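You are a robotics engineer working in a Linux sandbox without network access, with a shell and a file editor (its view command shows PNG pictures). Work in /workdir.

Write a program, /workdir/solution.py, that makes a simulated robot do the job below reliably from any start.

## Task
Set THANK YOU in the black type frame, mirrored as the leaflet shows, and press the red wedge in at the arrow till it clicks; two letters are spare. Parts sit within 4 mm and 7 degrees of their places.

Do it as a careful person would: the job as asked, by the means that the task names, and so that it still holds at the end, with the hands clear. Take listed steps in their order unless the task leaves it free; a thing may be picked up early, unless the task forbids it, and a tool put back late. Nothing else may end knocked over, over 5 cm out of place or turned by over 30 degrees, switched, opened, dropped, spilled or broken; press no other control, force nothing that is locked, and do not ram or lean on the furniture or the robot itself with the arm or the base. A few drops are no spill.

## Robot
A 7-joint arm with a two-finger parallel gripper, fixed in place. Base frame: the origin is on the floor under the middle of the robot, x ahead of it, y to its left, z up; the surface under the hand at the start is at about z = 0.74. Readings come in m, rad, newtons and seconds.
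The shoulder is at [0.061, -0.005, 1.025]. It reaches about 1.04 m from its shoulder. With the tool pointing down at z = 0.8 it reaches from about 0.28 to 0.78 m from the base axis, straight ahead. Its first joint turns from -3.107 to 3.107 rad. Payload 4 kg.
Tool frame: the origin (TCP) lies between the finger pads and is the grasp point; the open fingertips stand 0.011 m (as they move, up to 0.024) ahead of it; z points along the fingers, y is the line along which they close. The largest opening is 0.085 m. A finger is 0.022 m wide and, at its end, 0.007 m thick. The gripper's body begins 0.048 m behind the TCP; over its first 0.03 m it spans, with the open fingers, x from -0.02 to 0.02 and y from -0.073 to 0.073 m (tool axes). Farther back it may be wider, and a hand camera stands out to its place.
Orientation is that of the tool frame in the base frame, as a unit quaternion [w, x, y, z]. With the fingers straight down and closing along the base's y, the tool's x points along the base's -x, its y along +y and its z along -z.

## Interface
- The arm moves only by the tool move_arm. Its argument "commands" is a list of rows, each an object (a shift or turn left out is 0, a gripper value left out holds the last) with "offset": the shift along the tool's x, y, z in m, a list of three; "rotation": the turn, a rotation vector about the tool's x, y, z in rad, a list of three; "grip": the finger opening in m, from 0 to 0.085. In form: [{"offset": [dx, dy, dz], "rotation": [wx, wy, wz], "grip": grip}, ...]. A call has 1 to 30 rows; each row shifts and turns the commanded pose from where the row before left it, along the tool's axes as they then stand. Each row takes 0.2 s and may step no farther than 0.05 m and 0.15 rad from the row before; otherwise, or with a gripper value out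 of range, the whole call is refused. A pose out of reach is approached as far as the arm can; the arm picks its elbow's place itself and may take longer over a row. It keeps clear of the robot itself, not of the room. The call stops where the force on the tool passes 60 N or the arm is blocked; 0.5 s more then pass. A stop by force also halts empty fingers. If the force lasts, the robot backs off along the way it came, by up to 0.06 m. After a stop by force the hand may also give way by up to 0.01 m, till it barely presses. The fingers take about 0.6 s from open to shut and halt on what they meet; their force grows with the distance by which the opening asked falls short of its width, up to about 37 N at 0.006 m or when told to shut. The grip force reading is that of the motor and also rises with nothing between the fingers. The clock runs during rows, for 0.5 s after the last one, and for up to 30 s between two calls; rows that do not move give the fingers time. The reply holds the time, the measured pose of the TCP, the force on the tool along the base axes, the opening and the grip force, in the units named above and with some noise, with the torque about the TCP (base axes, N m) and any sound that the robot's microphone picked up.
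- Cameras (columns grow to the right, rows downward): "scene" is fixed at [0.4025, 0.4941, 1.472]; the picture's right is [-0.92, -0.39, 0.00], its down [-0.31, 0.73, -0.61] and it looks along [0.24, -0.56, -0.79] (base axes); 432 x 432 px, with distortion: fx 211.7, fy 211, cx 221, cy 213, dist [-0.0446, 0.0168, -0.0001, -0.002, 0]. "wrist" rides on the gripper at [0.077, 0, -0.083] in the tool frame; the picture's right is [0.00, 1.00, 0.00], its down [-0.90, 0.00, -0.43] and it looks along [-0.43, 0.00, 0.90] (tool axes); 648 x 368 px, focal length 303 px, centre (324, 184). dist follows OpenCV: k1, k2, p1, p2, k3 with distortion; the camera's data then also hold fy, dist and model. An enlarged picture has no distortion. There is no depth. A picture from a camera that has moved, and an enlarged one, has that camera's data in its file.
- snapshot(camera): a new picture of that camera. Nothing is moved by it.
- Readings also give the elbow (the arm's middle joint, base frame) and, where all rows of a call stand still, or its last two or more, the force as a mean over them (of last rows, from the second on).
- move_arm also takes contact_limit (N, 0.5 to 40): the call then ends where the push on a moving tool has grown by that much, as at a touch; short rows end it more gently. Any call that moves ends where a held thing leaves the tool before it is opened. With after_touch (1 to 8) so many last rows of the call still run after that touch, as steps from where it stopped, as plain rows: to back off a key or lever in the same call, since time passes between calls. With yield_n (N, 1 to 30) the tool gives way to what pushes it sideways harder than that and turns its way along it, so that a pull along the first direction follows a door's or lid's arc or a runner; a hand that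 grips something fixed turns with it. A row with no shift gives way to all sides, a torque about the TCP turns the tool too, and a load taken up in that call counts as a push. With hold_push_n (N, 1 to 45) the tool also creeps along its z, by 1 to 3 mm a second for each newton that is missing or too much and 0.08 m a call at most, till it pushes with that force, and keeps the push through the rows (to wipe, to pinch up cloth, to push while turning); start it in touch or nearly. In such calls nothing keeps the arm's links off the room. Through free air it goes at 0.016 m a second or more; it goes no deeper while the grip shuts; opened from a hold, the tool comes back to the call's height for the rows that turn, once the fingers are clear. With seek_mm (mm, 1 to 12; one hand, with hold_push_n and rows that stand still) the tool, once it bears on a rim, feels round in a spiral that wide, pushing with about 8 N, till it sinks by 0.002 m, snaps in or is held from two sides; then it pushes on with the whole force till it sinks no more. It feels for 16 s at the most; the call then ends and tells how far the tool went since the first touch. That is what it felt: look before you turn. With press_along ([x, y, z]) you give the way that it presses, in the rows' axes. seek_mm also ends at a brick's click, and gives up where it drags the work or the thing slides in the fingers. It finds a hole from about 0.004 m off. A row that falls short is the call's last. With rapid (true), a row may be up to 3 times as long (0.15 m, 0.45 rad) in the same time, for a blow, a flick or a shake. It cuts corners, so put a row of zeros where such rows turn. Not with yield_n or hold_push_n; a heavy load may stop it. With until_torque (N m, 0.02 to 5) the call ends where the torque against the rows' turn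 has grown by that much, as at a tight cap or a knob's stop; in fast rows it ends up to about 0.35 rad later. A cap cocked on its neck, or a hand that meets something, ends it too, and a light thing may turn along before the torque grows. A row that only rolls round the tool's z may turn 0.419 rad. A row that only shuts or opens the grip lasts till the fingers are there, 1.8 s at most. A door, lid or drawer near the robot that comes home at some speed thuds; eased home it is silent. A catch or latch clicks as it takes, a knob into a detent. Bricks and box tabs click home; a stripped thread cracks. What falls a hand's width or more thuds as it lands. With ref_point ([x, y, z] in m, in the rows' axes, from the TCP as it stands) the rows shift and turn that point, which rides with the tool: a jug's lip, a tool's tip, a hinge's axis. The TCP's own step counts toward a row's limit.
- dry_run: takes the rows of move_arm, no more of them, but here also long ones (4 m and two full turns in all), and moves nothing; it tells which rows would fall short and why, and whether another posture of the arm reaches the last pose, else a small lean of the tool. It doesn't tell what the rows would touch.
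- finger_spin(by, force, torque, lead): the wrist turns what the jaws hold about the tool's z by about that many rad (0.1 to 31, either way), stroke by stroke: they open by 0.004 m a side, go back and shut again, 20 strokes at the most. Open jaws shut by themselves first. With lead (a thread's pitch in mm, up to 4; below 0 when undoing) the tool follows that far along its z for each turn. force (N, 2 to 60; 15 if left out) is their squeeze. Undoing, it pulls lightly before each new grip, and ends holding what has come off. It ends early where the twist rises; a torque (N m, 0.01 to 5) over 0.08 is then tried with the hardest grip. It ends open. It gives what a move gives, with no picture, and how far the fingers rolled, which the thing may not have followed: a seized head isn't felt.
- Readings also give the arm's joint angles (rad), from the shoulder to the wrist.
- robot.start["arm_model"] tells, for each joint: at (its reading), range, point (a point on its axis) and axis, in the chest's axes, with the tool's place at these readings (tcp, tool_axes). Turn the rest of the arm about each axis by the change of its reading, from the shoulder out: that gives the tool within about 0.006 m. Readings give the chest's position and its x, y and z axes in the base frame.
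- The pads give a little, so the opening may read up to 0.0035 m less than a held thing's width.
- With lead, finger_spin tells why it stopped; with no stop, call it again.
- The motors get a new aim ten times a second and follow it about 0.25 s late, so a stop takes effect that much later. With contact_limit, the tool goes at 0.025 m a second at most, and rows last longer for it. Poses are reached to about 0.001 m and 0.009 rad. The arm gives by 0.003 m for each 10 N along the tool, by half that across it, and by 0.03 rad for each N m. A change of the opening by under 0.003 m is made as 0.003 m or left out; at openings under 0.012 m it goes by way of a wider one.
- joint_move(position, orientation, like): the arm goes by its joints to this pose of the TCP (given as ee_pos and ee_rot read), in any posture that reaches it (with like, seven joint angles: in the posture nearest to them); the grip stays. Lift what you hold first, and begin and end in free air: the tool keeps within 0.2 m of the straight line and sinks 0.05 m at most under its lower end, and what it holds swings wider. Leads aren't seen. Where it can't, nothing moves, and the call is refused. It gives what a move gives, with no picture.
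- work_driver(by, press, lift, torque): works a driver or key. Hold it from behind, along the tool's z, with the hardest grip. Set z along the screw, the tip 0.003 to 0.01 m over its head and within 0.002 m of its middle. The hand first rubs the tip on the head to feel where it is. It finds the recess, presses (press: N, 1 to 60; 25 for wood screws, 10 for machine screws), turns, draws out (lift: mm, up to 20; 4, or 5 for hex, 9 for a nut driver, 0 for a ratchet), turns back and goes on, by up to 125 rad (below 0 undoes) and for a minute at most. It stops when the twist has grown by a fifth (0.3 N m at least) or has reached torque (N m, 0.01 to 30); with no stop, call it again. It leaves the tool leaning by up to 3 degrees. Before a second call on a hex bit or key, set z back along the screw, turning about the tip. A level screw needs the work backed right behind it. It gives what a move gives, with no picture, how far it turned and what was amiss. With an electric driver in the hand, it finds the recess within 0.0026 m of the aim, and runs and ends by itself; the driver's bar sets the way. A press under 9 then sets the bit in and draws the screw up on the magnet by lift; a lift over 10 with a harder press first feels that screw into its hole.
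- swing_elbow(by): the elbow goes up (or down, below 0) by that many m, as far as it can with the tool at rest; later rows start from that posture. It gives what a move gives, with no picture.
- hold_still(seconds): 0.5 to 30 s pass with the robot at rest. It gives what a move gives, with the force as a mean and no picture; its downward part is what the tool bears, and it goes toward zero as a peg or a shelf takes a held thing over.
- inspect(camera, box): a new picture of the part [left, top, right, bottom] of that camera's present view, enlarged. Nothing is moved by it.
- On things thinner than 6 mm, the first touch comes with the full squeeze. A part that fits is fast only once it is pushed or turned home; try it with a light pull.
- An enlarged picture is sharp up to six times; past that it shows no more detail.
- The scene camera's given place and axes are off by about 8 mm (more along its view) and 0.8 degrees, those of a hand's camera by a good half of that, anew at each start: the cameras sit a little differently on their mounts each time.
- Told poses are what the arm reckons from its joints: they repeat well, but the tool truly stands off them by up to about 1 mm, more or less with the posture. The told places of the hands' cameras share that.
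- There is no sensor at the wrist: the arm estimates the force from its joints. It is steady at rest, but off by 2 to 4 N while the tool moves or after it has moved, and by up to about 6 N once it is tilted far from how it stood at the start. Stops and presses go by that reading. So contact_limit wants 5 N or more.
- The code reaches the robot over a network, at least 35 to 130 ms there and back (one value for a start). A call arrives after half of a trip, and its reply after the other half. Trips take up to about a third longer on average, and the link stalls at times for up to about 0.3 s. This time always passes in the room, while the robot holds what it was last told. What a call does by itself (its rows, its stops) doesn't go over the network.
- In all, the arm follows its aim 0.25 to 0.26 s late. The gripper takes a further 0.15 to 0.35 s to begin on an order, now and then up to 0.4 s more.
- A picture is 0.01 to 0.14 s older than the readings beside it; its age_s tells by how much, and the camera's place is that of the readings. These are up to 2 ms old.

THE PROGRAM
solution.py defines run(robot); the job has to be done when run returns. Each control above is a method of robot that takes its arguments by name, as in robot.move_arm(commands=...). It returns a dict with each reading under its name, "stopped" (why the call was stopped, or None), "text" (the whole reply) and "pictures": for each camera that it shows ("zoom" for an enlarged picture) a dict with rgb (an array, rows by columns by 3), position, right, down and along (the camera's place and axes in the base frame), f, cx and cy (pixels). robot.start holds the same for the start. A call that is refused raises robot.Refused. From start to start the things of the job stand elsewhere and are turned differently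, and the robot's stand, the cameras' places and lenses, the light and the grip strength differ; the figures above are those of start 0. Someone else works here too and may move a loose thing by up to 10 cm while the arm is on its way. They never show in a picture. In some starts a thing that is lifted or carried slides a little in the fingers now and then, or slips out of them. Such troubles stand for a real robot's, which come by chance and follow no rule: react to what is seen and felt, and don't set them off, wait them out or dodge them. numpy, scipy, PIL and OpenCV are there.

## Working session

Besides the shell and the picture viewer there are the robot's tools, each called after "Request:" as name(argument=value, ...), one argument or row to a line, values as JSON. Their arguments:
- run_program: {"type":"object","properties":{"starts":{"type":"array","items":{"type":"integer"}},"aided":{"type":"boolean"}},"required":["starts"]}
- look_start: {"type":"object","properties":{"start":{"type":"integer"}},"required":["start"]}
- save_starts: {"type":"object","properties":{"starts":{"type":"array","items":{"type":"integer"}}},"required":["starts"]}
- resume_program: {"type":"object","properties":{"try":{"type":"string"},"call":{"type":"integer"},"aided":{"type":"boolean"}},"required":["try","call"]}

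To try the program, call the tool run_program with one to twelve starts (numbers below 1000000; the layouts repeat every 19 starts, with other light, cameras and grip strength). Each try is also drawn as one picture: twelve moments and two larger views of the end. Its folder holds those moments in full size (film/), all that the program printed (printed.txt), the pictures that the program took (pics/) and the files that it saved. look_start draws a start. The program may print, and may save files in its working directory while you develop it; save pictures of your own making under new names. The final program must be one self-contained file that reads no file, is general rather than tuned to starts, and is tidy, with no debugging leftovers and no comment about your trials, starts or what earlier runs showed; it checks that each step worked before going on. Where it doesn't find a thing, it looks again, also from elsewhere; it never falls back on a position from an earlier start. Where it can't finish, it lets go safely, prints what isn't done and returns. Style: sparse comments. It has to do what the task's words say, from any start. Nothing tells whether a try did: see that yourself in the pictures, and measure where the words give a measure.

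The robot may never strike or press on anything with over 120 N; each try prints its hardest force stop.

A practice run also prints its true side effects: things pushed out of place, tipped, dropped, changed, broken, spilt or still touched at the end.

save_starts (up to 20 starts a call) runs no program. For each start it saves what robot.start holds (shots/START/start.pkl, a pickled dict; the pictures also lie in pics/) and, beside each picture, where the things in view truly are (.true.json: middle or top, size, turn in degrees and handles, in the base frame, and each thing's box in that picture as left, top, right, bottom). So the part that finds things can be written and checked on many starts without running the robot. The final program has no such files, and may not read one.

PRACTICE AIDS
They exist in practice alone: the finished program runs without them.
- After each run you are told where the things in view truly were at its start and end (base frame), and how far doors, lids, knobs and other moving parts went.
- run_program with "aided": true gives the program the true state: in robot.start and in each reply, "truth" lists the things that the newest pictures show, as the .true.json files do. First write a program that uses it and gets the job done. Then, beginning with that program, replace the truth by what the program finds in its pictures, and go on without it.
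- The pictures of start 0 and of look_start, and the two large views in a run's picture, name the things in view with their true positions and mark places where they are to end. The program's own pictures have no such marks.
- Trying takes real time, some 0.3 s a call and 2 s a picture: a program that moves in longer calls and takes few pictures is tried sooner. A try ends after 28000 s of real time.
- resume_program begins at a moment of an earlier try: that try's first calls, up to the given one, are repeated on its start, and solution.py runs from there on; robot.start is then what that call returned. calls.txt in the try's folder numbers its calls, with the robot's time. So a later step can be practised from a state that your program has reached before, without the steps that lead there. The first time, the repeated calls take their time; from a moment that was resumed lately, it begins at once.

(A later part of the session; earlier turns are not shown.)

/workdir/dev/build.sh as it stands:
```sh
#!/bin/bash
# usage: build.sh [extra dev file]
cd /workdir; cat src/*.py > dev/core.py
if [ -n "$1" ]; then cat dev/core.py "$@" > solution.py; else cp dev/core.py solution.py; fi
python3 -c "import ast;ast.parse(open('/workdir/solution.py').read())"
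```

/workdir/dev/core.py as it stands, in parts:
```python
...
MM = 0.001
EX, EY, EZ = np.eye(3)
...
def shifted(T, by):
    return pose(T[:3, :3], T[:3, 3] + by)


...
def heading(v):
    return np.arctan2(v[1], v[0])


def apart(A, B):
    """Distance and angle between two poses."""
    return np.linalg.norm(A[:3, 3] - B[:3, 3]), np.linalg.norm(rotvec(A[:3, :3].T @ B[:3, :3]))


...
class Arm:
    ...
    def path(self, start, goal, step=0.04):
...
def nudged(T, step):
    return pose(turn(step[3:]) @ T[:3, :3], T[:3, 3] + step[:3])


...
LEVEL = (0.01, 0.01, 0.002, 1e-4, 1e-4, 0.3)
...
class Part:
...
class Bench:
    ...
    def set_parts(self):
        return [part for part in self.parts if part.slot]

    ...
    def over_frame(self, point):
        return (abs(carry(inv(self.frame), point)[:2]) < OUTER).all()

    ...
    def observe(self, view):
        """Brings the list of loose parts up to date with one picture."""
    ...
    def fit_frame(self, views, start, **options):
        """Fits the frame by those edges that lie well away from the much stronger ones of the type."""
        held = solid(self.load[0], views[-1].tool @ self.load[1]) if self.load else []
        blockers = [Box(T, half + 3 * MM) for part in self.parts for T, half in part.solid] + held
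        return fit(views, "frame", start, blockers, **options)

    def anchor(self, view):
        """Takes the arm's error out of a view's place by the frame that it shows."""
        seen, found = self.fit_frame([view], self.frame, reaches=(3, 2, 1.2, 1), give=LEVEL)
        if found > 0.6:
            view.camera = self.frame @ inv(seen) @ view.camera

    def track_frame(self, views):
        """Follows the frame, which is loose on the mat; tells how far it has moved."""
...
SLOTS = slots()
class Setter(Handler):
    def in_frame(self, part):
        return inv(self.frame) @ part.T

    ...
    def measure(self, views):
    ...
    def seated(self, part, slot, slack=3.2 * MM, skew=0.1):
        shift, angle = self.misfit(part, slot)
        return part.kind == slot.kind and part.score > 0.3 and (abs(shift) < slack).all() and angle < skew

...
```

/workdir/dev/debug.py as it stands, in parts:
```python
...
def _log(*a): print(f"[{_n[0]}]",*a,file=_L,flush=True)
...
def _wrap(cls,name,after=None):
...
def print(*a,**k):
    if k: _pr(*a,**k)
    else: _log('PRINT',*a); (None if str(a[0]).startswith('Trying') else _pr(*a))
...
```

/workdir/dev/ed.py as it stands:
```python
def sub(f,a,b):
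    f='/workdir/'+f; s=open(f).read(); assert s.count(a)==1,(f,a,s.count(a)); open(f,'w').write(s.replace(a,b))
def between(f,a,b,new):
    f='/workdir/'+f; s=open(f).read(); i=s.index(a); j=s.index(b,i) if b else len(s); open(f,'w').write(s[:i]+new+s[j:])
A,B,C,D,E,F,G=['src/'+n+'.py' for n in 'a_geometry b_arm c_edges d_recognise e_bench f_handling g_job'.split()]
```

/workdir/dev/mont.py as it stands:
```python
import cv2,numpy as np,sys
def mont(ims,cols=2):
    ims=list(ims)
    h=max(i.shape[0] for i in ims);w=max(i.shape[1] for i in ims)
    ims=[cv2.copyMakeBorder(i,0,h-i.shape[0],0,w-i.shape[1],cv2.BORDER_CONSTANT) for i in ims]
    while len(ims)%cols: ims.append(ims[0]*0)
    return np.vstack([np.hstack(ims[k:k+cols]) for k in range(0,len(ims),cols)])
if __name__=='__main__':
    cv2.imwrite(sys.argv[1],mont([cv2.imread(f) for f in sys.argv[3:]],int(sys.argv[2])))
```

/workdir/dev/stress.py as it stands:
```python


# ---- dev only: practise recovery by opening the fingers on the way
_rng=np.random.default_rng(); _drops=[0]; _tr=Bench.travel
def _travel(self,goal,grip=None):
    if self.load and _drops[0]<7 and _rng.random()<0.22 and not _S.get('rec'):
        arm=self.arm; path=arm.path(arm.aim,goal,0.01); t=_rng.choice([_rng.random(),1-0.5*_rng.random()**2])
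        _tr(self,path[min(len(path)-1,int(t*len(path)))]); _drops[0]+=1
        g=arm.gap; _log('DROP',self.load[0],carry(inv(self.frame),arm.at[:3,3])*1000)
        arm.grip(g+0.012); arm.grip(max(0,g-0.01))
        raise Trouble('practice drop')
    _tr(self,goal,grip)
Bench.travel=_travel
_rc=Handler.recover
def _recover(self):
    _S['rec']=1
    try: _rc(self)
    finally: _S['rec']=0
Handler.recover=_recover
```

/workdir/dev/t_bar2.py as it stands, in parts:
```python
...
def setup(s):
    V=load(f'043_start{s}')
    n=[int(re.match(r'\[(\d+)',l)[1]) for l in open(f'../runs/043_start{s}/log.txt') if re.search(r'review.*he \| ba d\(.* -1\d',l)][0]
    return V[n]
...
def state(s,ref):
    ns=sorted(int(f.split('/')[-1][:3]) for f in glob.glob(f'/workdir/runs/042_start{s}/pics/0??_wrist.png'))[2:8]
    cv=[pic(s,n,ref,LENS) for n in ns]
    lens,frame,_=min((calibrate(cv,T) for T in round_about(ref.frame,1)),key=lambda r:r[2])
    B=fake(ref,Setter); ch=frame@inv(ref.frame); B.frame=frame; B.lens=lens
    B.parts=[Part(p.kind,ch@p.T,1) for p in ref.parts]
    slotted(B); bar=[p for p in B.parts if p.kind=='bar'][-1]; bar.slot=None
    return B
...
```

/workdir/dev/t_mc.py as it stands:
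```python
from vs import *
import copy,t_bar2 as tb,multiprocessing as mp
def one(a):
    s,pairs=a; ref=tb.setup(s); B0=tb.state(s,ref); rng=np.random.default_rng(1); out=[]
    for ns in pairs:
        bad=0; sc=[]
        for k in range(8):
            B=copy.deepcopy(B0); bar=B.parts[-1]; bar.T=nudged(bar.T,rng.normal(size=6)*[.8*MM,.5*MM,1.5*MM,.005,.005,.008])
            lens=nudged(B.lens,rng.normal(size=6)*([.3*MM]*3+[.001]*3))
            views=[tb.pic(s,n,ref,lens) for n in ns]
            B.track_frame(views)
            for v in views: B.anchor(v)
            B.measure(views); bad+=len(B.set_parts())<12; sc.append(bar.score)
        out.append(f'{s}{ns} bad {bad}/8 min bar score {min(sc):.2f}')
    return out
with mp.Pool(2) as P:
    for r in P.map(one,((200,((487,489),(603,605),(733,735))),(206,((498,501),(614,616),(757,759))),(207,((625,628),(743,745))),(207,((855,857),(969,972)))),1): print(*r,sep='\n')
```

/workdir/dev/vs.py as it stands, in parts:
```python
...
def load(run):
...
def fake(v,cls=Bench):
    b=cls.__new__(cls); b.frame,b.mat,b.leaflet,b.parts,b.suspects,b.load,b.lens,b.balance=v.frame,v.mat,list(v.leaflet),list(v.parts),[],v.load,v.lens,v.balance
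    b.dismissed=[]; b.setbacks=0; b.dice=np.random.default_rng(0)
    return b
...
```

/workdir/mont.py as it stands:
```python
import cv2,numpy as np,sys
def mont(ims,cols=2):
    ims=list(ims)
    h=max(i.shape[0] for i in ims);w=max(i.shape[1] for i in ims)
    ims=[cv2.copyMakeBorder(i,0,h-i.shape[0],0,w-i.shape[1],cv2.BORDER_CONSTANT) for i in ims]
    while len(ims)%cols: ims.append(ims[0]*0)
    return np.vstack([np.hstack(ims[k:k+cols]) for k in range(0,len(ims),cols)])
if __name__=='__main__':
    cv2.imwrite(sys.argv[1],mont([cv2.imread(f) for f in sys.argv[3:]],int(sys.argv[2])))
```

```bash
cd /workdir/dev; export OMP_NUM_THREADS=1 OPENBLAS_NUM_THREADS=1; cat > t_mc2.py <<'E'
from vs import *
import copy,t_bar2 as tb,multiprocessing as mp
def one(a):
    s,pairs,want=a; ref=tb.setup(s); B0=tb.state(s,ref); rng=np.random.default_rng(1); out=[]
    for ns in pairs:
        for k in range(8):
            B=copy.deepcopy(B0); bar=B.parts[-1]; bar.T=nudged(bar.T,rng.normal(size=6)*[.8*MM,.5*MM,1.5*MM,.005,.005,.008])
            lens=nudged(B.lens,rng.normal(size=6)*([.3*MM]*3+[.001]*3))
            if ns!=want: continue
            views=[tb.pic(s,n,ref,lens) for n in ns]
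            d=B.track_frame(views); t=''
            for v in views:
                seen,f=B.fit_frame([v],B.frame,reaches=(3,2,1.2,1),give=LEVEL); t+=f' {(seen-B.frame)[:3,3]*1000} {f:.2f}'
                B.anchor(v)
            pr=B.in_frame(bar); allp=[p for p in B.parts if B.over_frame(p.centre)]
            B.measure(views)
            out.append(f"{s} n{len(B.set_parts())} tr{d*1000:.1f}{t} prior {pr[:3,3]*1000} {np.degrees(heading(pr[:3,0])):.1f} -> {B.in_frame(bar)[:3,3]*1000} {np.degrees(heading(B.in_frame(bar)[:3,0])):.1f} s{bar.score:.2f} min {min(p.score for p in allp[:-1]):.2f}")
    return out
with mp.Pool(2) as P:
    for r in P.map(one,((206,((498,501),(614,616)),(614,616)),(207,((625,628),(743,745)),(743,745))),1): print(*r,sep='\n')
E
timeout 500 python3 t_mc2.py
```

```text
206 n12 tr0.5 [ 0.33  0.74 -0.52] 0.97 [ 0.18 -0.68 -0.34] 0.95 prior [  0.44 -42.18  12.11] -180.0 -> [ -0.25 -41.77   7.99] -179.8 s0.91 min 0.62
206 n12 tr1.2 [ 0.11  0.38 -0.09] 0.96 [-0.24 -0.25  0.04] 0.96 prior [  0.78 -41.29  13.21] -179.9 -> [ -0.14 -41.84   7.99] -179.7 s0.89 min 0.62
206 n12 tr1.2 [ 0.14  0.68 -0.16] 0.96 [-1.12  0.35  0.81] 0.86 prior [  1.68 -41.35  10.55] 179.3 -> [ -0.07 -41.35   7.99] -179.8 s0.57 min 0.55
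206 n12 tr1.3 [-0.06  0.03  0.06] 0.97 [-0.1   0.11  0.24] 0.96 prior [  0.29 -43.31  13.98] 179.2 -> [ -0.28 -41.81   7.99] -179.7 s0.90 min 0.62
206 n12 tr0.9 [-0.06  0.48 -0.06] 0.96 [-0.04 -0.06  0.38] 0.96 prior [  0.67 -42.18  13.9 ] 179.3 -> [ -0.11 -41.9    7.99] -179.8 s0.93 min 0.62
206 n12 tr0.8 [-0.1   0.75 -0.74] 0.97 [ 0.19 -0.28  0.  ] 0.96 prior [ -0.05 -43.45  11.04] 179.6 -> [ -0.27 -41.79   7.99] -179.8 s0.91 min 0.62
206 n12 tr0.7 [ 0.32  0.82 -0.19] 0.97 [-0.1  -0.47 -0.16] 0.96 prior [  0.79 -42.58  14.14] 179.9 -> [ -0.21 -41.77   7.99] -179.7 s0.91 min 0.62
206 n12 tr1.3 [0.1  0.27 0.15] 0.96 [-0.41 -0.22  0.08] 0.96 prior [  0.89 -42.34  12.85] 179.3 -> [ -0.19 -41.99   7.99] -180.0 s0.91 min 0.62
207 n12 tr1.0 [-0.13 -0.4   0.37] 0.86 [-1.51 -0.13 -2.71] 0.82 prior [ -0.01 -41.24  12.68] 0.5 -> [ -0.06 -40.42   8.02] -0.3 s0.80 min 0.57
207 n12 tr1.3 [-0.26 -0.89  1.02] 0.88 [ 0.05 -1.82 -5.09] 0.69 prior [  0.17 -40.14  13.78] 0.3 -> [ -0.32 -40.57   8.02] -0.0 s0.51 min 0.50
207 n0 tr1.7 [-0.2  -0.89  0.96] 0.88 [ 1.52 -4.51 -7.89] 0.79 prior [  1.28 -40.1   11.11] -0.6 -> [ -0.48 -40.51   8.02] -0.1 s0.53 min 0.24
207 n12 tr1.4 [-0.3  -0.56  0.61] 0.88 [-2.06  1.03 -2.12] 0.82 prior [ -0.45 -42.52  14.55] -0.5 -> [ -0.09 -40.72   8.02] -0.2 s0.70 min 0.57
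207 n12 tr1.1 [-0.41 -0.93  1.  ] 0.88 [-1.53  0.24 -2.14] 0.76 prior [  0.13 -41.1   14.47] -0.6 -> [ -0.04 -40.49   8.02] -0.2 s0.90 min 0.64
207 n12 tr0.3 [ 0.19  0.04 -0.19] 0.90 [-0.66  0.12 -2.91] 0.88 prior [ -0.75 -42.1   11.61] -0.0 -> [ -0.25 -40.78   8.02] -0.2 s0.92 min 0.65
207 n12 tr1.6 [-0.14 -0.48  0.4 ] 0.87 [-2.03 -0.3  -2.54] 0.83 prior [  0.6  -41.85  14.71] 0.1 -> [ -0.11 -40.51   8.02] -0.4 s0.75 min 0.60
207 n12 tr1.7 [-0.33 -0.92  1.08] 0.85 [-0.52 -1.61 -4.69] 0.70 prior [  0.15 -41.33  13.41] -0.8 -> [ -0.49 -40.64   8.02] -0.2 s0.51 min 0.56
```

```bash
cd /workdir && python3 - <<'E'
import sys; sys.path.insert(0,'dev')
from ed import *
sub(E,'''        seen, found = self.fit_frame([view], self.frame, reaches=(3, 2, 1.2, 1), give=LEVEL)
''','''        fits = [self.fit_frame([view], shifted(self.frame, up * MM * EZ), reaches=(reach, 1.5, 1.2, 1), give=LEVEL)
                for up, reach in itertools.product((0, -2, 2), (3, 1.5))]
        seen, found = max(fits, key=lambda f: f[1] - apart(f[0], self.frame)[0] / 0.05)
''')
E
dev/build.sh dev/debug.py; cd dev; export OMP_NUM_THREADS=1 OPENBLAS_NUM_THREADS=1; timeout 500 python3 t_mc.py
```

```text
200(487, 489) bad 0/8 min bar score 0.88
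200(603, 605) bad 0/8 min bar score 0.87
200(733, 735) bad 0/8 min bar score 0.89
206(498, 501) bad 0/8 min bar score 0.88
206(614, 616) bad 0/8 min bar score 0.61
206(757, 759) bad 0/8 min bar score 0.89
207(625, 628) bad 0/8 min bar score 0.86
207(743, 745) bad 1/8 min bar score 0.51
207(855, 857) bad 0/8 min bar score 0.90
207(969, 972) bad 0/8 min bar score 0.89
```

```bash
cd /workdir/dev; export OMP_NUM_THREADS=1 OPENBLAS_NUM_THREADS=1; cat > t_rev.py <<'E'
# replay every recorded review with the present code; compare the count of set parts and the strays with the log
from vs import *
import copy,re,multiprocessing as mp,time
def one(run):
    V=load(run); ks=sorted(V); res=[]; prev=0
    for l in open(f'../runs/{run}/log.txt'):
        m=re.match(r'\[(\d+)\] review (.*)\(',l)
        if not m: continue
        items=[x for x in m[2].split(' | ') if x.strip()]; n=int(m[1]); pair=[k for k in ks if k<=n][-2:]
        want=sum('STRAY' not in x for x in items); strays=len(items)-want
        before,prev=prev,want
        if not all(abs(V[k].f/V[ks[0]].f-1.2)<.03 for k in pair): continue
        if not (strays or want in (6,12,13) and run<'04' or run>='043' and want>=11): continue
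        B=fake(V[pair[1]],Setter); B.parts=[Part(p.kind,p.T,1) for p in B.parts]
        for s in SLOTS[:before]:
            f=[p for p in B.parts if B.seated(p,s,np.array((3,24,3) if s.kind=='bar' else (4,3,9) if s.kind=='wedge' else (11,6,3))*MM,.2)]
            if not f: break
            f[0].slot=s
        views=[V[k] for k in pair]; B.find_frame=None
        try: B.track_frame(views)
        except TypeError: res.append((run,n,'lost frame')); continue
        for v in views: B.anchor(v)
        B.measure(views); known=list(B.parts); B.observe(views[0])
        if known!=B.parts: B.measure(views)
        got=len(B.set_parts()); st=[p for p in B.parts if not p.slot and B.over_frame(p.centre)]
        res.append((run,n,'ok' if (got,len(st))==(want,strays) else f'DIFF log {want}+{strays} now {got}+{len(st)} '+' '.join(f'{p.kind}{B.in_frame(p)[:3,3]*1000}{p.score:.2f}' for p in st)+' || '+' '.join(x for x in items if 'STRAY' in x)[:200]))
    return res
if __name__=='__main__':
    runs=[d.split('/')[-2] for d in sorted(glob.glob('../runs/04[13]*/views.pkl')+glob.glob('../runs/030_start10[1-9]/views.pkl'))]
    with mp.Pool(2) as P: R=[r for rs in P.map(one,runs,1) for r in rs]
    print(len(R),'reviews'); [print(*r) for r in R if r[2]!='ok']
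E
timeout 570 python3 t_rev.py
```

```text
127 reviews
```

```bash
cd /workdir && cat >> dev/debug.py <<'E'
_wrap(Setter,'look_over',lambda s,r,a,b:f'SECOND LOOK -> {len(s.set_parts())}' if b<.1 else None)
E
dev/build.sh dev/debug.py dev/stress.py; awk 'length>120' dev/core.py | wc -l
```

```text
0
```

Request:
run_program(
  starts=[207,206,81,83,85,88,91,93],
  aided=true,
)

```text
start 207: the program ran to its end; ended at 1907 s after 883 calls; force stops 0; side effects: none; picture: runs/044_start207/film.png
truly, at the start (base frame, m): letter t type block middle [0.725, -0.211, 0.762], turned 3.0 degrees; letter h type block middle [0.758, -0.054, 0.762], turned 179.0 degrees; letter a type block middle [0.72, -0.337, 0.762], turned 4.0 degrees; letter n type block middle [0.802, 0.267, 0.755], turned 80.0 degrees; letter k type block middle [0.761, 0.153, 0.762], turned 159.0 degrees; heart type block middle [0.754, -0.099, 0.762], turned -14.0 degrees; letter y type block middle [0.732, 0.094, 0.762], turned -123.0 degrees; letter o type block middle [0.662, -0.264, 0.762], turned 140.0 degrees; letter u type block middle [0.674, 0.292, 0.762], turned 65.0 degrees; heart type block middle [0.6, 0.09, 0.762], turned 148.0 degrees; spacing bar middle [0.476, 0.07, 0.758], turned 51.0 degrees; spacing bar middle [0.468, -0.213, 0.758], turned -147.0 degrees; red locking wedge middle [0.466, -0.079, 0.757], turned 51.0 degrees; letter e type block middle [0.605, -0.25, 0.762], turned -94.0 degrees; letter v type block middle [0.68, -0.18, 0.762], turned -85.0 degrees; black type frame middle [0.615, -0.035, 0.758], turned -90.0 degrees
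truly, at the end (base frame, m): letter t type block middle [0.653, -0.083, 0.767], turned -90.0 degrees; letter h type block middle [0.653, -0.058, 0.767], turned 90.0 degrees; letter a type block middle [0.653, -0.034, 0.767], turned -90.0 degrees; letter n type block middle [0.653, -0.01, 0.767], turned -90.0 degrees; letter k type block middle [0.652, 0.014, 0.767], turned -90.0 degrees; heart type block middle [0.609, -0.084, 0.767], turned -90.0 degrees; letter y type block middle [0.609, -0.058, 0.767], turned -90.0 degrees; letter o type block middle [0.609, -0.034, 0.767], turned 90.0 degrees; letter u type block middle [0.609, -0.01, 0.767], turned -90.0 degrees; heart type block middle [0.608, 0.014, 0.767], turned -90.0 degrees; spacing bar middle [0.587, -0.035, 0.763], turned 90.0 degrees; spacing bar middle [0.631, -0.035, 0.763], turned -90.0 degrees; red locking wedge middle [0.571, -0.035, 0.766], turned -90.0 degrees; black type frame middle [0.616, -0.035, 0.758], turned -90.0 degrees; green project board middle [0.615, -0.035, 0.745], turned -90.0 degrees; letter v type block middle [0.68, -0.18, 0.762], turned -85.0 degrees
THANK YOU is set and the wedge has clicked in.

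start 206: the program ran to its end; ended at 995 s after 568 calls; force stops 0; side effects: none; picture: runs/044_start206/film.png
truly, at the start (base frame, m): letter t type block middle [0.677, -0.014, 0.762], turned -2.0 degrees; letter h type block middle [0.749, -0.002, 0.762], turned -58.0 degrees; letter a type block middle [0.753, -0.433, 0.762], turned -129.0 degrees; letter n type block middle [0.733, 0.104, 0.762], turned 4.0 degrees; letter k type block middle [0.728, -0.285, 0.762], turned 164.0 degrees; heart type block middle [0.664, -0.347, 0.762], turned 172.0 degrees; letter y type block middle [0.731, -0.108, 0.762], turned 140.0 degrees; letter o type block middle [0.708, -0.494, 0.762], turned -92.0 degrees; letter u type block middle [0.587, 0.241, 0.762], turned 72.0 degrees; heart type block middle [0.747, 0.052, 0.762], turned 164.0 degrees; spacing bar middle [0.476, 0.111, 0.758], turned 148.0 degrees; spacing bar middle [0.5, -0.265, 0.758], turned 158.0 degrees; red locking wedge middle [0.465, -0.034, 0.757], turned 155.0 degrees; black type frame middle [0.615, -0.135, 0.758], turned -90.0 degrees; green project board middle [0.615, -0.135, 0.745], turned -90.0 degrees
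truly, at the end (base frame, m): letter t type block middle [0.652, -0.182, 0.767], turned -90.0 degrees; letter h type block middle [0.652, -0.158, 0.767], turned -90.0 degrees; letter a type block middle [0.652, -0.134, 0.767], turned -90.0 degrees; letter n type block middle [0.652, -0.11, 0.767], turned 90.0 degrees; letter k type block middle [0.652, -0.086, 0.767], turned -90.0 degrees; heart type block middle [0.608, -0.182, 0.767], turned -90.0 degrees; letter y type block middle [0.608, -0.158, 0.767], turned -90.0 degrees; letter o type block middle [0.608, -0.134, 0.767], turned -90.0 degrees; letter u type block middle [0.608, -0.11, 0.767], turned -90.0 degrees; heart type block middle [0.608, -0.086, 0.767], turned -90.0 degrees; spacing bar middle [0.63, -0.134, 0.763], turned 90.0 degrees; spacing bar middle [0.586, -0.134, 0.763], turned 90.0 degrees; red locking wedge middle [0.571, -0.135, 0.766], turned 90.0 degrees; black type frame middle [0.615, -0.135, 0.758], turned -90.0 degrees; green project board middle [0.615, -0.135, 0.745], turned -90.0 degrees; letter v type block middle [0.68, -0.28, 0.762], turned -85.0 degrees
THANK YOU is set and the wedge has clicked in.

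start 81: the program ran to its end; ended at 1056 s after 614 calls; force stops 0; side effects: none; picture: runs/044_start81/film.png
truly, at the start (base frame, m): letter t type block middle [0.737, -0.368, 0.762], turned 177.0 degrees; letter h type block middle [0.758, -0.107, 0.762], turned 159.0 degrees; letter a type block middle [0.613, -0.541, 0.762], turned -40.0 degrees; letter n type block middle [0.617, 0.127, 0.762], turned 136.0 degrees; letter k type block middle [0.738, 0.024, 0.762], turned 52.0 degrees; heart type block middle [0.694, -0.071, 0.762], turned -11.0 degrees; letter y type block middle [0.585, 0.017, 0.762], turned 54.0 degrees; letter o type block middle [0.708, -0.513, 0.762], turned 60.0 degrees; letter u type block middle [0.73, 0.078, 0.762], turned 131.0 degrees; heart type block middle [0.741, -0.033, 0.762], turned 58.0 degrees; spacing bar middle [0.436, -0.075, 0.755], turned -127.0 degrees; spacing bar middle [0.434, -0.295, 0.754], turned 60.0 degrees; red locking wedge middle [0.543, -0.043, 0.757], turned 16.0 degrees; black type frame middle [0.615, -0.185, 0.758], turned -90.0 degrees; green project board middle [0.615, -0.185, 0.745], turned -90.0 degrees
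truly, at the end (base frame, m): letter t type block middle [0.652, -0.232, 0.767], turned -90.0 degrees; letter h type block middle [0.652, -0.208, 0.767], turned -90.0 degrees; letter a type block middle [0.652, -0.184, 0.767], turned -90.0 degrees; letter n type block middle [0.652, -0.16, 0.767], turned 90.0 degrees; letter k type block middle [0.652, -0.136, 0.767], turned -90.0 degrees; heart type block middle [0.608, -0.136, 0.767], turned -90.0 degrees; letter y type block middle [0.608, -0.208, 0.767], turned -90.0 degrees; letter o type block middle [0.608, -0.184, 0.767], turned -90.0 degrees; letter u type block middle [0.608, -0.16, 0.767], turned -90.0 degrees; heart type block middle [0.608, -0.232, 0.767], turned -90.0 degrees; spacing bar middle [0.586, -0.184, 0.763], turned 90.0 degrees; spacing bar middle [0.63, -0.184, 0.763], turned 90.0 degrees; red locking wedge middle [0.571, -0.185, 0.766], turned -90.0 degrees; black type frame middle [0.615, -0.185, 0.758], turned -90.0 degrees; green project board middle [0.615, -0.185, 0.745], turned -90.0 degrees; letter v type block middle [0.68, -0.33, 0.762], turned -85.0 degrees
THANK YOU is set and the wedge has clicked in.

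start 83: the program ran to its end; ended at 1040 s after 585 calls; force stops 0; side effects: none; picture: runs/044_start83/film.png
truly, at the start (base frame, m): letter t type block middle [0.576, -0.348, 0.762], turned 130.0 degrees; letter h type block middle [0.735, -0.043, 0.762], turned 138.0 degrees; letter a type block middle [0.76, -0.458, 0.762], turned 171.0 degrees; letter n type block middle [0.609, 0.162, 0.762], turned 99.0 degrees; letter k type block middle [0.647, -0.033, 0.762], turned 177.0 degrees; heart type block middle [0.717, -0.279, 0.762], turned 146.0 degrees; letter y type block middle [0.597, -0.054, 0.762], turned -179.0 degrees; letter o type block middle [0.663, -0.47, 0.762], turned 173.0 degrees; letter u type block middle [0.651, 0.07, 0.762], turned 48.0 degrees; heart type block middle [0.753, -0.192, 0.762], turned 24.0 degrees; spacing bar middle [0.425, -0.085, 0.754], turned -41.0 degrees; spacing bar middle [0.491, -0.433, 0.758], turned -136.0 degrees; red locking wedge middle [0.434, -0.308, 0.747], turned -76.0 degrees
truly, at the end (base frame, m): letter t type block middle [0.652, -0.232, 0.767], turned -90.0 degrees; letter h type block middle [0.652, -0.208, 0.767], turned 90.0 degrees; letter a type block middle [0.652, -0.184, 0.767], turned -90.0 degrees; letter n type block middle [0.652, -0.16, 0.767], turned -90.0 degrees; letter k type block middle [0.652, -0.136, 0.767], turned -90.0 degrees; heart type block middle [0.608, -0.136, 0.767], turned -90.0 degrees; letter y type block middle [0.608, -0.208, 0.767], turned -90.0 degrees; letter o type block middle [0.608, -0.184, 0.767], turned 90.0 degrees; letter u type block middle [0.608, -0.16, 0.767], turned -90.0 degrees; heart type block middle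 [0.608, -0.232, 0.767], turned -90.0 degrees; spacing bar middle [0.586, -0.185, 0.763], turned 90.0 degrees; spacing bar middle [0.63, -0.184, 0.763], turned -90.0 degrees; red locking wedge middle [0.571, -0.185, 0.766], turned 90.0 degrees; black type frame middle [0.615, -0.185, 0.758], turned -90.0 degrees; green project board middle [0.615, -0.185, 0.745], turned -90.0 degrees; letter v type block middle [0.68, -0.33, 0.762], turned -85.0 degrees
THANK YOU is set and the wedge has clicked in.

start 85: the program ran to its end; ended at 1054 s after 589 calls; force stops 0; side effects: none; picture: runs/044_start85/film.png
truly, at the start (base frame, m): letter t type block middle [0.744, -0.217, 0.762], turned 73.0 degrees; letter h type block middle [0.625, 0.038, 0.762], turned 33.0 degrees; letter a type block middle [0.688, -0.314, 0.762], turned -151.0 degrees; letter n type block middle [0.684, 0.293, 0.762], turned -59.0 degrees; letter k type block middle [0.76, -0.007, 0.762], turned 76.0 degrees; heart type block middle [0.763, -0.307, 0.762], turned 173.0 degrees; letter y type block middle [0.745, 0.108, 0.762], turned -105.0 degrees; letter o type block middle [0.747, -0.372, 0.762], turned 91.0 degrees; letter u type block middle [0.745, 0.239, 0.762], turned 71.0 degrees; heart type block middle [0.743, -0.086, 0.762], turned 82.0 degrees; spacing bar middle [0.554, 0.146, 0.758], turned -78.0 degrees; spacing bar middle [0.428, -0.115, 0.754], turned 52.0 degrees; red locking wedge middle [0.506, -0.157, 0.757], turned -64.0 degrees; black type frame middle [0.615, -0.085, 0.758], turned -90.0 degrees; green project board middle [0.615, -0.085, 0.745], turned -90.0 degrees; letter v type block middle [0.68, -0.23, 0.762], turned -85.0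 degrees
truly, at the end (base frame, m): letter t type block middle [0.652, -0.132, 0.767], turned -90.0 degrees; letter h type block middle [0.652, -0.108, 0.767], turned 90.0 degrees; letter a type block middle [0.652, -0.084, 0.767], turned -90.0 degrees; letter n type block middle [0.652, -0.06, 0.767], turned -90.0 degrees; letter k type block middle [0.652, -0.036, 0.767], turned -90.0 degrees; heart type block middle [0.608, -0.132, 0.767], turned -90.0 degrees; letter y type block middle [0.608, -0.108, 0.767], turned -90.0 degrees; letter o type block middle [0.608, -0.084, 0.767], turned -90.0 degrees; letter u type block middle [0.608, -0.06, 0.767], turned -90.0 degrees; heart type block middle [0.608, -0.036, 0.767], turned -90.0 degrees; spacing bar middle [0.63, -0.084, 0.763], turned -90.0 degrees; spacing bar middle [0.586, -0.084, 0.763], turned -90.0 degrees; red locking wedge middle [0.571, -0.085, 0.766], turned 89.0 degrees; black type frame middle [0.615, -0.085, 0.758], turned -90.0 degrees; green project board middle [0.615, -0.085, 0.745], turned -90.0 degrees; letter v type block middle [0.68, -0.23, 0.762], turned -85.0 degrees
THANK YOU is set and the wedge has clicked in.

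start 88: the program ran to its end; ended at 1576 s after 831 calls; force stops 0; side effects: none; picture: runs/044_start88/film.png
truly, at the start (base frame, m): letter t type block middle [0.63, -0.159, 0.762], turned -25.0 degrees; letter h type block middle [0.729, 0.062, 0.762], turned -177.0 degrees; letter a type block middle [0.751, -0.267, 0.762], turned -165.0 degrees; letter n type block middle [0.744, 0.285, 0.762], turned -67.0 degrees; letter k type block middle [0.731, -0.2, 0.762], turned -30.0 degrees; heart type block middle [0.721, -0.053, 0.762], turned -71.0 degrees; letter y type block middle [0.713, 0.11, 0.762], turned -79.0 degrees; letter o type block middle [0.761, -0.34, 0.762], turned -81.0 degrees; letter u type block middle [0.603, 0.312, 0.762], turned 68.0 degrees; heart type block middle [0.66, 0.1, 0.762], turned -93.0 degrees; spacing bar middle [0.436, 0.2, 0.754], turned 64.0 degrees; spacing bar middle [0.45, -0.131, 0.757], turned -148.0 degrees; red locking wedge middle [0.501, 0.013, 0.757], turned -11.0 degrees; black type frame middle [0.615, -0.035, 0.758], turned -90.0 degrees; green project board middle [0.615, -0.035, 0.745], turned -90.0 degrees
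truly, at the end (base frame, m): letter t type block middle [0.652, -0.082, 0.767], turned -90.0 degrees; letter h type block middle [0.652, -0.058, 0.767], turned -90.0 degrees; letter a type block middle [0.652, -0.034, 0.767], turned -90.0 degrees; letter n type block middle [0.652, -0.01, 0.767], turned -90.0 degrees; letter k type block middle [0.652, 0.014, 0.767], turned -90.0 degrees; heart type block middle [0.608, -0.082, 0.767], turned -90.0 degrees; letter y type block middle [0.608, -0.058, 0.767], turned -90.0 degrees; letter o type block middle [0.608, -0.034, 0.767], turned -90.0 degrees; letter u type block middle [0.608, -0.01, 0.767], turned -90.0 degrees; heart type block middle [0.608, 0.014, 0.767], turned -90.0 degrees; spacing bar middle [0.63, -0.034, 0.763], turned 90.0 degrees; spacing bar middle [0.586, -0.034, 0.763], turned 90.0 degrees; red locking wedge middle [0.571, -0.035, 0.766], turned -90.0 degrees; black type frame middle [0.615, -0.035, 0.758], turned -90.0 degrees; green project board middle [0.615, -0.035, 0.745], turned -90.0 degrees; letter v type block middle [0.68, -0.18, 0.762], turned -85.0 degrees
THANK YOU is set and the wedge has clicked in.

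start 91: the program ran to its end; ended at 1690 s after 861 calls; force stops 0; side effects: none; picture: runs/044_start91/film.png
truly, at the start (base frame, m): letter t type block middle [0.739, -0.277, 0.762], turned 69.0 degrees; letter h type block middle [0.75, -0.115, 0.762], turned -159.0 degrees; letter a type block middle [0.667, -0.453, 0.762], turned 174.0 degrees; letter n type block middle [0.603, 0.223, 0.762], turned -121.0 degrees; letter k type block middle [0.729, 0.073, 0.762], turned -116.0 degrees; heart type block middle [0.68, -0.35, 0.762], turned -83.0 degrees; letter y type block middle [0.75, 0.001, 0.762], turned 108.0 degrees; letter o type block middle [0.751, -0.462, 0.762], turned -171.0 degrees; letter u type block middle [0.726, 0.184, 0.762], turned 151.0 degrees; heart type block middle [0.687, -0.016, 0.762], turned 176.0 degrees; spacing bar middle [0.467, 0.055, 0.758], turned 12.0 degrees; spacing bar middle [0.441, -0.334, 0.755], turned 124.0 degrees; red locking wedge middle [0.534, -0.276, 0.757], turned 179.0 degrees; letter e type block middle [0.605, -0.35, 0.762], turned -94.0 degrees; black type frame middle [0.615, -0.135, 0.758], turned -90.0 degrees; green project board middle [0.615, -0.135, 0.745], turned -90.0 degrees
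truly, at the end (base frame, m): letter t type block middle [0.652, -0.182, 0.767], turned -90.0 degrees; letter h type block middle [0.652, -0.158, 0.767], turned -90.0 degrees; letter a type block middle [0.652, -0.134, 0.767], turned -90.0 degrees; letter n type block middle [0.652, -0.11, 0.767], turned -90.0 degrees; letter k type block middle [0.652, -0.086, 0.767], turned -90.0 degrees; heart type block middle [0.608, -0.182, 0.767], turned -90.0 degrees; letter y type block middle [0.608, -0.158, 0.767], turned -90.0 degrees; letter o type block middle [0.608, -0.134, 0.767], turned -90.0 degrees; letter u type block middle [0.608, -0.11, 0.767], turned -90.0 degrees; heart type block middle [0.608, -0.086, 0.767], turned -90.0 degrees; spacing bar middle [0.63, -0.134, 0.763], turned 90.0 degrees; spacing bar middle [0.586, -0.135, 0.763], turned -90.0 degrees; red locking wedge middle [0.571, -0.135, 0.766], turned 90.0 degrees; black type frame middle [0.615, -0.135, 0.758], turned -90.0 degrees; green project board middle [0.615, -0.135, 0.745], turned -90.0 degrees; letter v type block middle [0.68, -0.28, 0.762], turned -85.0 degrees
THANK YOU is set and the wedge has clicked in.

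start 93: the program ran to its end; ended at 1970 s after 937 calls; force stops 0; side effects: none; picture: runs/044_start93/film.png
truly, at the start (base frame, m): letter t type block middle [0.725, -0.211, 0.762], turned 3.0 degrees; letter h type block middle [0.758, -0.054, 0.762], turned 179.0 degrees; letter a type block middle [0.72, -0.337, 0.762], turned 4.0 degrees; letter n type block middle [0.802, 0.267, 0.755], turned 80.0 degrees; letter k type block middle [0.761, 0.153, 0.762], turned 159.0 degrees; heart type block middle [0.754, -0.099, 0.762], turned -14.0 degrees; letter y type block middle [0.732, 0.094, 0.762], turned -123.0 degrees; letter o type block middle [0.662, -0.264, 0.762], turned 140.0 degrees; letter u type block middle [0.674, 0.292, 0.762], turned 65.0 degrees; heart type block middle [0.6, 0.09, 0.762], turned 148.0 degrees; spacing bar middle [0.476, 0.07, 0.758], turned 51.0 degrees; spacing bar middle [0.468, -0.213, 0.758], turned -147.0 degrees; red locking wedge middle [0.466, -0.079, 0.757], turned 51.0 degrees; letter e type block middle [0.605, -0.25, 0.762], turned -94.0 degrees; letter v type block middle [0.68, -0.18, 0.762], turned -85.0 degrees; black type frame middle [0.615, -0.035, 0.758], turned -90.0 degrees
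truly, at the end (base frame, m): letter t type block middle [0.652, -0.083, 0.767], turned -90.0 degrees; letter h type block middle [0.652, -0.058, 0.767], turned 90.0 degrees; letter a type block middle [0.652, -0.034, 0.767], turned -90.0 degrees; letter n type block middle [0.652, -0.01, 0.767], turned 90.0 degrees; letter k type block middle [0.652, 0.014, 0.767], turned -90.0 degrees; heart type block middle [0.608, -0.083, 0.767], turned -90.0 degrees; letter y type block middle [0.608, -0.058, 0.767], turned -90.0 degrees; letter o type block middle [0.608, -0.034, 0.767], turned 90.0 degrees; letter u type block middle [0.608, -0.01, 0.767], turned -90.0 degrees; heart type block middle [0.608, 0.014, 0.767], turned -90.0 degrees; spacing bar middle [0.586, -0.034, 0.763], turned 90.0 degrees; spacing bar middle [0.63, -0.034, 0.763], turned -90.0 degrees; red locking wedge middle [0.571, -0.035, 0.766], turned 90.0 degrees; black type frame middle [0.615, -0.035, 0.758], turned -90.0 degrees; green project board middle [0.615, -0.035, 0.745], turned -90.0 degrees; letter v type block middle [0.68, -0.18, 0.762], turned -85.0 degrees
THANK YOU is set and the wedge has clicked in.
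```

```bash
cd /workdir && for d in runs/044_*; do echo "== $(basename $d) calls $(wc -l < $d/calls.txt)"; grep -E "DROP|EXC|SECOND|STRAY|shove|unwound|thud" $d/log.txt | sed -E 's/review .*\| (STRAY)/review \1/' | cut -c1-150 | head -22; done
```

```text
== 044_start206 calls 568
[40]   EXC take 'K is no longer where it was') [-0.16  0.55 -1.82] [-0.2, 1.1, -0.7] 40.6 0.1
[281] DROP U [-89.69 -12.11  72.05]
[283]   EXC fill 'practice drop') [1.42 0.05 0.07] [-0.4, 0.3, 0.1] 19.8 0.2
[519] DROP wedge [-156.81  -69.24   58.84]
[521]   EXC put_down 'practice drop') [-0.68 -0.15  0.77] [1.5, 1.5, -0.3] 46.1 0.1
== 044_start207 calls 883
[143] DROP block [-253.94  -65.62   69.28]
[145]   EXC put_down 'practice drop') [ 0.56 -0.69  0.7 ] [-1.1, 0.3, 0.7] 13.9 0.1
[217] DROP N [-142.39  -35.42   71.48]
[219]   EXC fill 'practice drop') [-0.29  0.19 -0.42] [0.4, -0.1, -1.1] 20.1 0.1
[321] DROP N [-231.04  -86.16   73.59]
[323]   EXC fill 'practice drop') [-0.28 -0.34  1.09] [0.8, 1.9, -0.9] 20.1 0.0
[374] DROP A [285.4   23.55  65.39]
[376]   EXC put_down 'practice drop') [-0.11  0.22  0.19] [-0.3, 0.4, -0.6] 20.1 0.0
[469] DROP T [68.69 43.98 72.27]
[471]   EXC fill 'practice drop') [ 0.05  0.26 -0.31] [-0.5, 0.2, -0.8] 20.1 0.0
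[478] review STRAY T@[ 659.77 -103.53  775.68] top[0 0 1] yaw-78 tilt1 s0.69 (6.0s)
[491] DROP T [53.71 34.13 72.08]
[493]   EXC fill 'practice drop') [ 0.13 -0.19  0.03] [0.8, 0.0, -1.8] 20.1 0.2
[660] DROP O [209.35  43.    74.  ]
[662]   EXC fill 'practice drop') [-0.78  0.21  0.37] [0.8, -1.1, -0.7] 20.1 0.0
== 044_start81 calls 614
[43] DROP K [-183.26  108.76   72.38]
[45]   EXC fill 'practice drop') [-0.45 -0.12  0.26] [1.1, -0.1, -0.4] 20.0 0.0
[160] DROP A [ 8.31 25.4  72.61]
[162]   EXC fill 'practice drop') [-0.64  1.05  0.43] [0.4, -0.5, -0.5] 20.0 0.1
[170] review STRAY A@[ 641.98 -192.25  765.15] top[0 0 1] yaw-82 tilt0 s0.80 (4.5s)
== 044_start83 calls 585
[71] DROP N [-237.89    7.59   70.77]
[73]   EXC fill 'practice drop') [-0.2   0.08 -0.25] [0.7, 0.4, -0.3] 20.0 0.0
[341]   EXC take 'O is no longer where it was') [ 0.56 -0.54  0.36] [0.9, 0.3, 0.1] 41.1 0.1
[384] DROP Y [-119.43  -17.62   72.79]
[386]   EXC fill 'practice drop') [ 0.11 -1.05  0.28] [-0.3, -0.3, -0.1] 20.0 0.1
== 044_start85 calls 589
[5]   unwound [ 0.04  0.37  0.    1.47  0.    1.3  -0.01] [0.51 0.02 1.03]
[73] DROP N [-169.82   48.11   73.97]
[75]   EXC fill 'practice drop') [0.39 0.12 0.79] [-0.2, 1.1, 0.3] 20.1 0.0
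[145] DROP H [28.63 32.87 72.34]
[147]   EXC fill 'practice drop') [-1.13 -0.36  0.67] [-0.8, 1.6, 0.2] 20.1 0.0
[444]   EXC take 'stopped in row 4: the held thing left the tool') [0. 0. 0.] [0.7, 1.0, 0.4] 3.1 0.1
== 044_start88 calls 831
[147] DROP A [47.15 -7.05 72.92]
[149]   EXC fill 'practice drop') [-0.35 -0.81  0.56] [1.6, -0.1, 0.7] 20.1 0.1
[158] review STRAY A@[595.92 -62.41 765.6 ] top[0 0 1] yaw-127 tilt0 s0.82 (3.7s)
[196] DROP H [-13.99  60.    72.7 ]
[198]   EXC fill 'practice drop') [-0.48 -0.11  0.24] [0.3, -0.1, 1.7] 20.1 0.1
[274] DROP block [-112.57  -50.64   63.18]
[276]   EXC put_down 'practice drop') [ 0.08 -0.39  0.72] [1.6, -0.4, -0.2] 20.1 0.0
[361] DROP H [-107.11  -49.39   72.44]
[363]   EXC fill 'practice drop') [ 0.38 -0.47  0.11] [0.3, 1.1, 0.9] 20.1 0.1
[529] DROP O [279.25  40.82  65.05]
[531]   EXC put_down 'practice drop') [ 0.13 -0.76  0.58] [-1.6, -0.7, 1.2] 13.9 0.0
[661] DROP bar [ 12.96 -43.83  68.04]
[663]   EXC fill 'practice drop') [ 0.82 -0.28 -0.03] [0.9, -0.4, 1.7] 4.1 0.1
[669] review STRAY bar@[571.02 -46.31 769.26] top[0 0 1] yaw-91 tilt6 s0.94 (10.4s)
[685] DROP bar [  4.24 -41.62  69.83]
[687]   EXC fill 'practice drop') [ 0.68  0.02 -0.42] [1.2, -1.5, 0.5] 4.4 0.1
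[693] review STRAY bar@[574.23 -36.99 768.71] top[0 0 1] yaw-90 tilt6 s0.95 (11.1s)
== 044_start91 calls 861
[65] DROP N [-21.11  33.35  71.78]
[67]   EXC fill 'practice drop') [-0.65  0.14  0.91] [-0.1, 1.0, 0.7] 20.1 0.1
[73] review STRAY N@[ 644.73 -118.35  765.84] top[0 0 1] yaw92 tilt0 s0.76 (2.8s)
[108]   EXC put_down 'stopped in row 16: the held thing left the tool') [0. 0. 0.] [-0.9, -1.5, -0.2] 20.1 0.1
[201] DROP T [-101.85  -43.83   72.8 ]
[203]   EXC fill 'practice drop') [0.24 0.05 0.37] [0.2, 0.2, -0.6] 20.1 0.1
[242] DROP T [51.05 32.86 71.33]
[244]   EXC fill 'practice drop') [-1.14  0.22 -0.25] [-0.6, 0.2, 0.0] 20.1 0.0
[270] review STRAY block@[ 648.93 -185.78  770.06] top[-1  0  0] yaw89 tilt32 s0.65 (4.0s)
[342]   EXC take 'stopped in row 4: the held thing left the tool') [0. 0. 0.] [-1.8, -0.1, 0.1] 4.1 0.1
[367] DROP bar [ 98.16 -90.05  71.75]
[369]   EXC fill 'practice drop') [-1.26  0.04 -0.13] [0.1, 0.9, -0.1] 4.1 0.0
[455]   EXC fill 'stopped in row 19: the held thing left the tool') [0. 0. 0.] [0.0, 0.2, -0.4] 19.7 0.1
[476] DROP U [-20.77 -11.33  72.01]
[478]   EXC fill 'practice drop') [-1.13 -0.81 -0.06] [0.2, 0.3, -1.1] 20.1 0.0
[520] DROP O [ 74.56 -48.76  72.35]
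[522]   EXC fill 'practice drop') [0.01 0.16 0.24] [0.9, -1.2, -0.9] 20.1 0.0
[627] DROP block [  80.21 -120.8    61.37]
[629]   EXC put_down 'practice drop') [-0.   -0.72 -0.91] [-1.6, 0.0, -0.8] 20.1 0.1
== 044_start93 calls 937
[125] DROP block [-283.08  -66.2    69.76]
[127]   EXC put_down 'practice drop') [0.28 0.83 1.  ] [0.8, 0.5, 2.5] 14.0 0.0
[323] DROP T [76.21 48.83 71.6 ]
[325]   EXC fill 'practice drop') [-0.27  0.07 -0.17] [0.1, -0.3, 1.8] 20.0 0.1
[452]   EXC take 'stopped in row 3: the held thing left the tool') [0. 0. 0.] [-0.4, -0.6, 2.5] 4.4 0.1
[513] DROP heart [-95.09 -13.7   71.35]
[515]   EXC fill 'practice drop') [ 0.01 -0.15 -0.06] [0.6, -0.9, 2.6] 20.0 0.1
[561]   EXC fill 'stopped in row 16: the held thing left the tool') [0. 0. 0.] [1.6, -0.3, 2.4] 20.4 0.1
[717] DROP bar [-17.38 -60.96  68.88]
[719]   EXC fill 'practice drop') [0.07 0.16 0.13] [-0.7, -1.1, 1.8] 4.0 0.2
[795] DROP bar [  5.62 -41.66  68.86]
[797]   EXC fill 'practice drop') [ 0.14 -0.91  0.1 ] [-0.7, -1.9, 2.5] 4.0 0.0
[803] review STRAY bar@[574.04 -38.39 769.06] top[0 0 1] yaw91 tilt6 s0.95 (10.0s)
```

```bash
cd /workdir && cat > dev/misread.py <<'E'


# ---- dev only: spoil the first look, and both looks once after the click
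_lo=Setter.look_over; _left=[2]
def _spoil(self,a,b):
    _lo(self,a,b)
    late=self.arm.clicked and _left[0]>0
    if b>.1 and not self.arm.clicked and len(self.set_parts())%3==0 or late:
        _left[0]-=late; _log('SPOILT',b,len(self.set_parts()))
        for p in self.parts: p.slot=None
Setter.look_over=_spoil
E
dev/build.sh dev/debug.py dev/misread.py
```

```text
(no output)
```

Request:
run_program(
  starts=[96,97],
  aided=true,
)

```text
start 96: the program ran to its end; ended at 893 s after 499 calls; force stops 0; side effects: none; picture: runs/045_start96/film.png
truly, at the start (base frame, m): letter t type block middle [0.7, -0.126, 0.762], turned -26.0 degrees; letter h type block middle [0.65, 0.219, 0.762], turned 89.0 degrees; letter a type block middle [0.7, -0.204, 0.762], turned -2.0 degrees; letter n type block middle [0.685, 0.422, 0.762], turned 16.0 degrees; letter k type block middle [0.71, 0.185, 0.762], turned 83.0 degrees; heart type block middle [0.713, 0.024, 0.762], turned -2.0 degrees; letter y type block middle [0.57, 0.271, 0.762], turned -92.0 degrees; letter o type block middle [0.689, -0.274, 0.762], turned -133.0 degrees; letter u type block middle [0.652, 0.368, 0.762], turned -75.0 degrees; heart type block middle [0.741, -0.06, 0.762], turned 119.0 degrees; spacing bar middle [0.547, 0.401, 0.758], turned 149.0 degrees; spacing bar middle [0.449, -0.2, 0.757], turned 32.0 degrees; red locking wedge middle [0.537, -0.054, 0.757], turned 8.0 degrees; black type frame middle [0.615, 0.065, 0.758], turned -90.0 degrees; green project board middle [0.615, 0.065, 0.745], turned -90.0 degrees
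truly, at the end (base frame, m): letter t type block middle [0.652, 0.018, 0.767], turned -90.0 degrees; letter h type block middle [0.652, 0.042, 0.767], turned 90.0 degrees; letter a type block middle [0.652, 0.066, 0.767], turned -90.0 degrees; letter n type block middle [0.652, 0.09, 0.767], turned -90.0 degrees; letter k type block middle [0.652, 0.114, 0.767], turned -90.0 degrees; heart type block middle [0.608, 0.114, 0.767], turned -90.0 degrees; letter y type block middle [0.608, 0.042, 0.767], turned -90.0 degrees; letter o type block middle [0.608, 0.066, 0.767], turned -90.0 degrees; letter u type block middle [0.608, 0.09, 0.767], turned -90.0 degrees; heart type block middle [0.608, 0.018, 0.767], turned -90.0 degrees; spacing bar middle [0.586, 0.066, 0.763], turned 90.0 degrees; spacing bar middle [0.63, 0.066, 0.763], turned 90.0 degrees; red locking wedge middle [0.571, 0.065, 0.766], turned 90.0 degrees; black type frame middle [0.615, 0.065, 0.758], turned -90.0 degrees; green project board middle [0.615, 0.065, 0.745], turned -90.0 degrees; letter v type block middle [0.68, -0.08, 0.762], turned -85.0 degrees
THANK YOU is set and the wedge has clicked in.

start 97: the program ran to its end; ended at 963 s after 562 calls; force stops 0; side effects: none; picture: runs/045_start97/film.png
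truly, at the start (base frame, m): letter t type block middle [0.717, -0.177, 0.762], turned -97.0 degrees; letter h type block middle [0.744, 0.028, 0.762], turned -77.0 degrees; letter a type block middle [0.682, -0.459, 0.762], turned 33.0 degrees; letter n type block middle [0.605, 0.245, 0.762], turned 14.0 degrees; letter k type block middle [0.65, -0.024, 0.762], turned 137.0 degrees; heart type block middle [0.756, -0.331, 0.762], turned -77.0 degrees; letter y type block middle [0.605, 0.08, 0.762], turned -88.0 degrees; letter o type block middle [0.766, -0.441, 0.762], turned -74.0 degrees; letter u type block middle [0.624, 0.196, 0.762], turned -75.0 degrees; heart type block middle [0.729, -0.021, 0.762], turned 158.0 degrees; spacing bar middle [0.497, 0.003, 0.758], turned -108.0 degrees; spacing bar middle [0.559, -0.507, 0.758], turned 77.0 degrees; red locking wedge middle [0.502, -0.208, 0.757], turned -106.0 degrees; pack of backing boards middle [0.55, 0.555, 0.749], turned -2.0 degrees
truly, at the end (base frame, m): letter t type block middle [0.652, -0.182, 0.767], turned -90.0 degrees; letter h type block middle [0.652, -0.158, 0.767], turned -90.0 degrees; letter a type block middle [0.652, -0.134, 0.767], turned -90.0 degrees; letter n type block middle [0.652, -0.11, 0.767], turned 90.0 degrees; letter k type block middle [0.652, -0.086, 0.767], turned -90.0 degrees; heart type block middle [0.608, -0.182, 0.767], turned -90.0 degrees; letter y type block middle [0.608, -0.158, 0.767], turned -90.0 degrees; letter o type block middle [0.608, -0.134, 0.767], turned -90.0 degrees; letter u type block middle [0.608, -0.11, 0.767], turned -90.0 degrees; heart type block middle [0.608, -0.086, 0.767], turned -90.0 degrees; spacing bar middle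 [0.63, -0.134, 0.763], turned -90.0 degrees; spacing bar middle [0.586, -0.134, 0.763], turned 90.0 degrees; red locking wedge middle [0.571, -0.135, 0.766], turned -90.0 degrees; black type frame middle [0.615, -0.135, 0.758], turned -90.0 degrees; green project board middle [0.615, -0.135, 0.745], turned -90.0 degrees; letter v type block middle [0.68, -0.28, 0.762], turned -85.0 degrees
THANK YOU is set and the wedge has clicked in.
```

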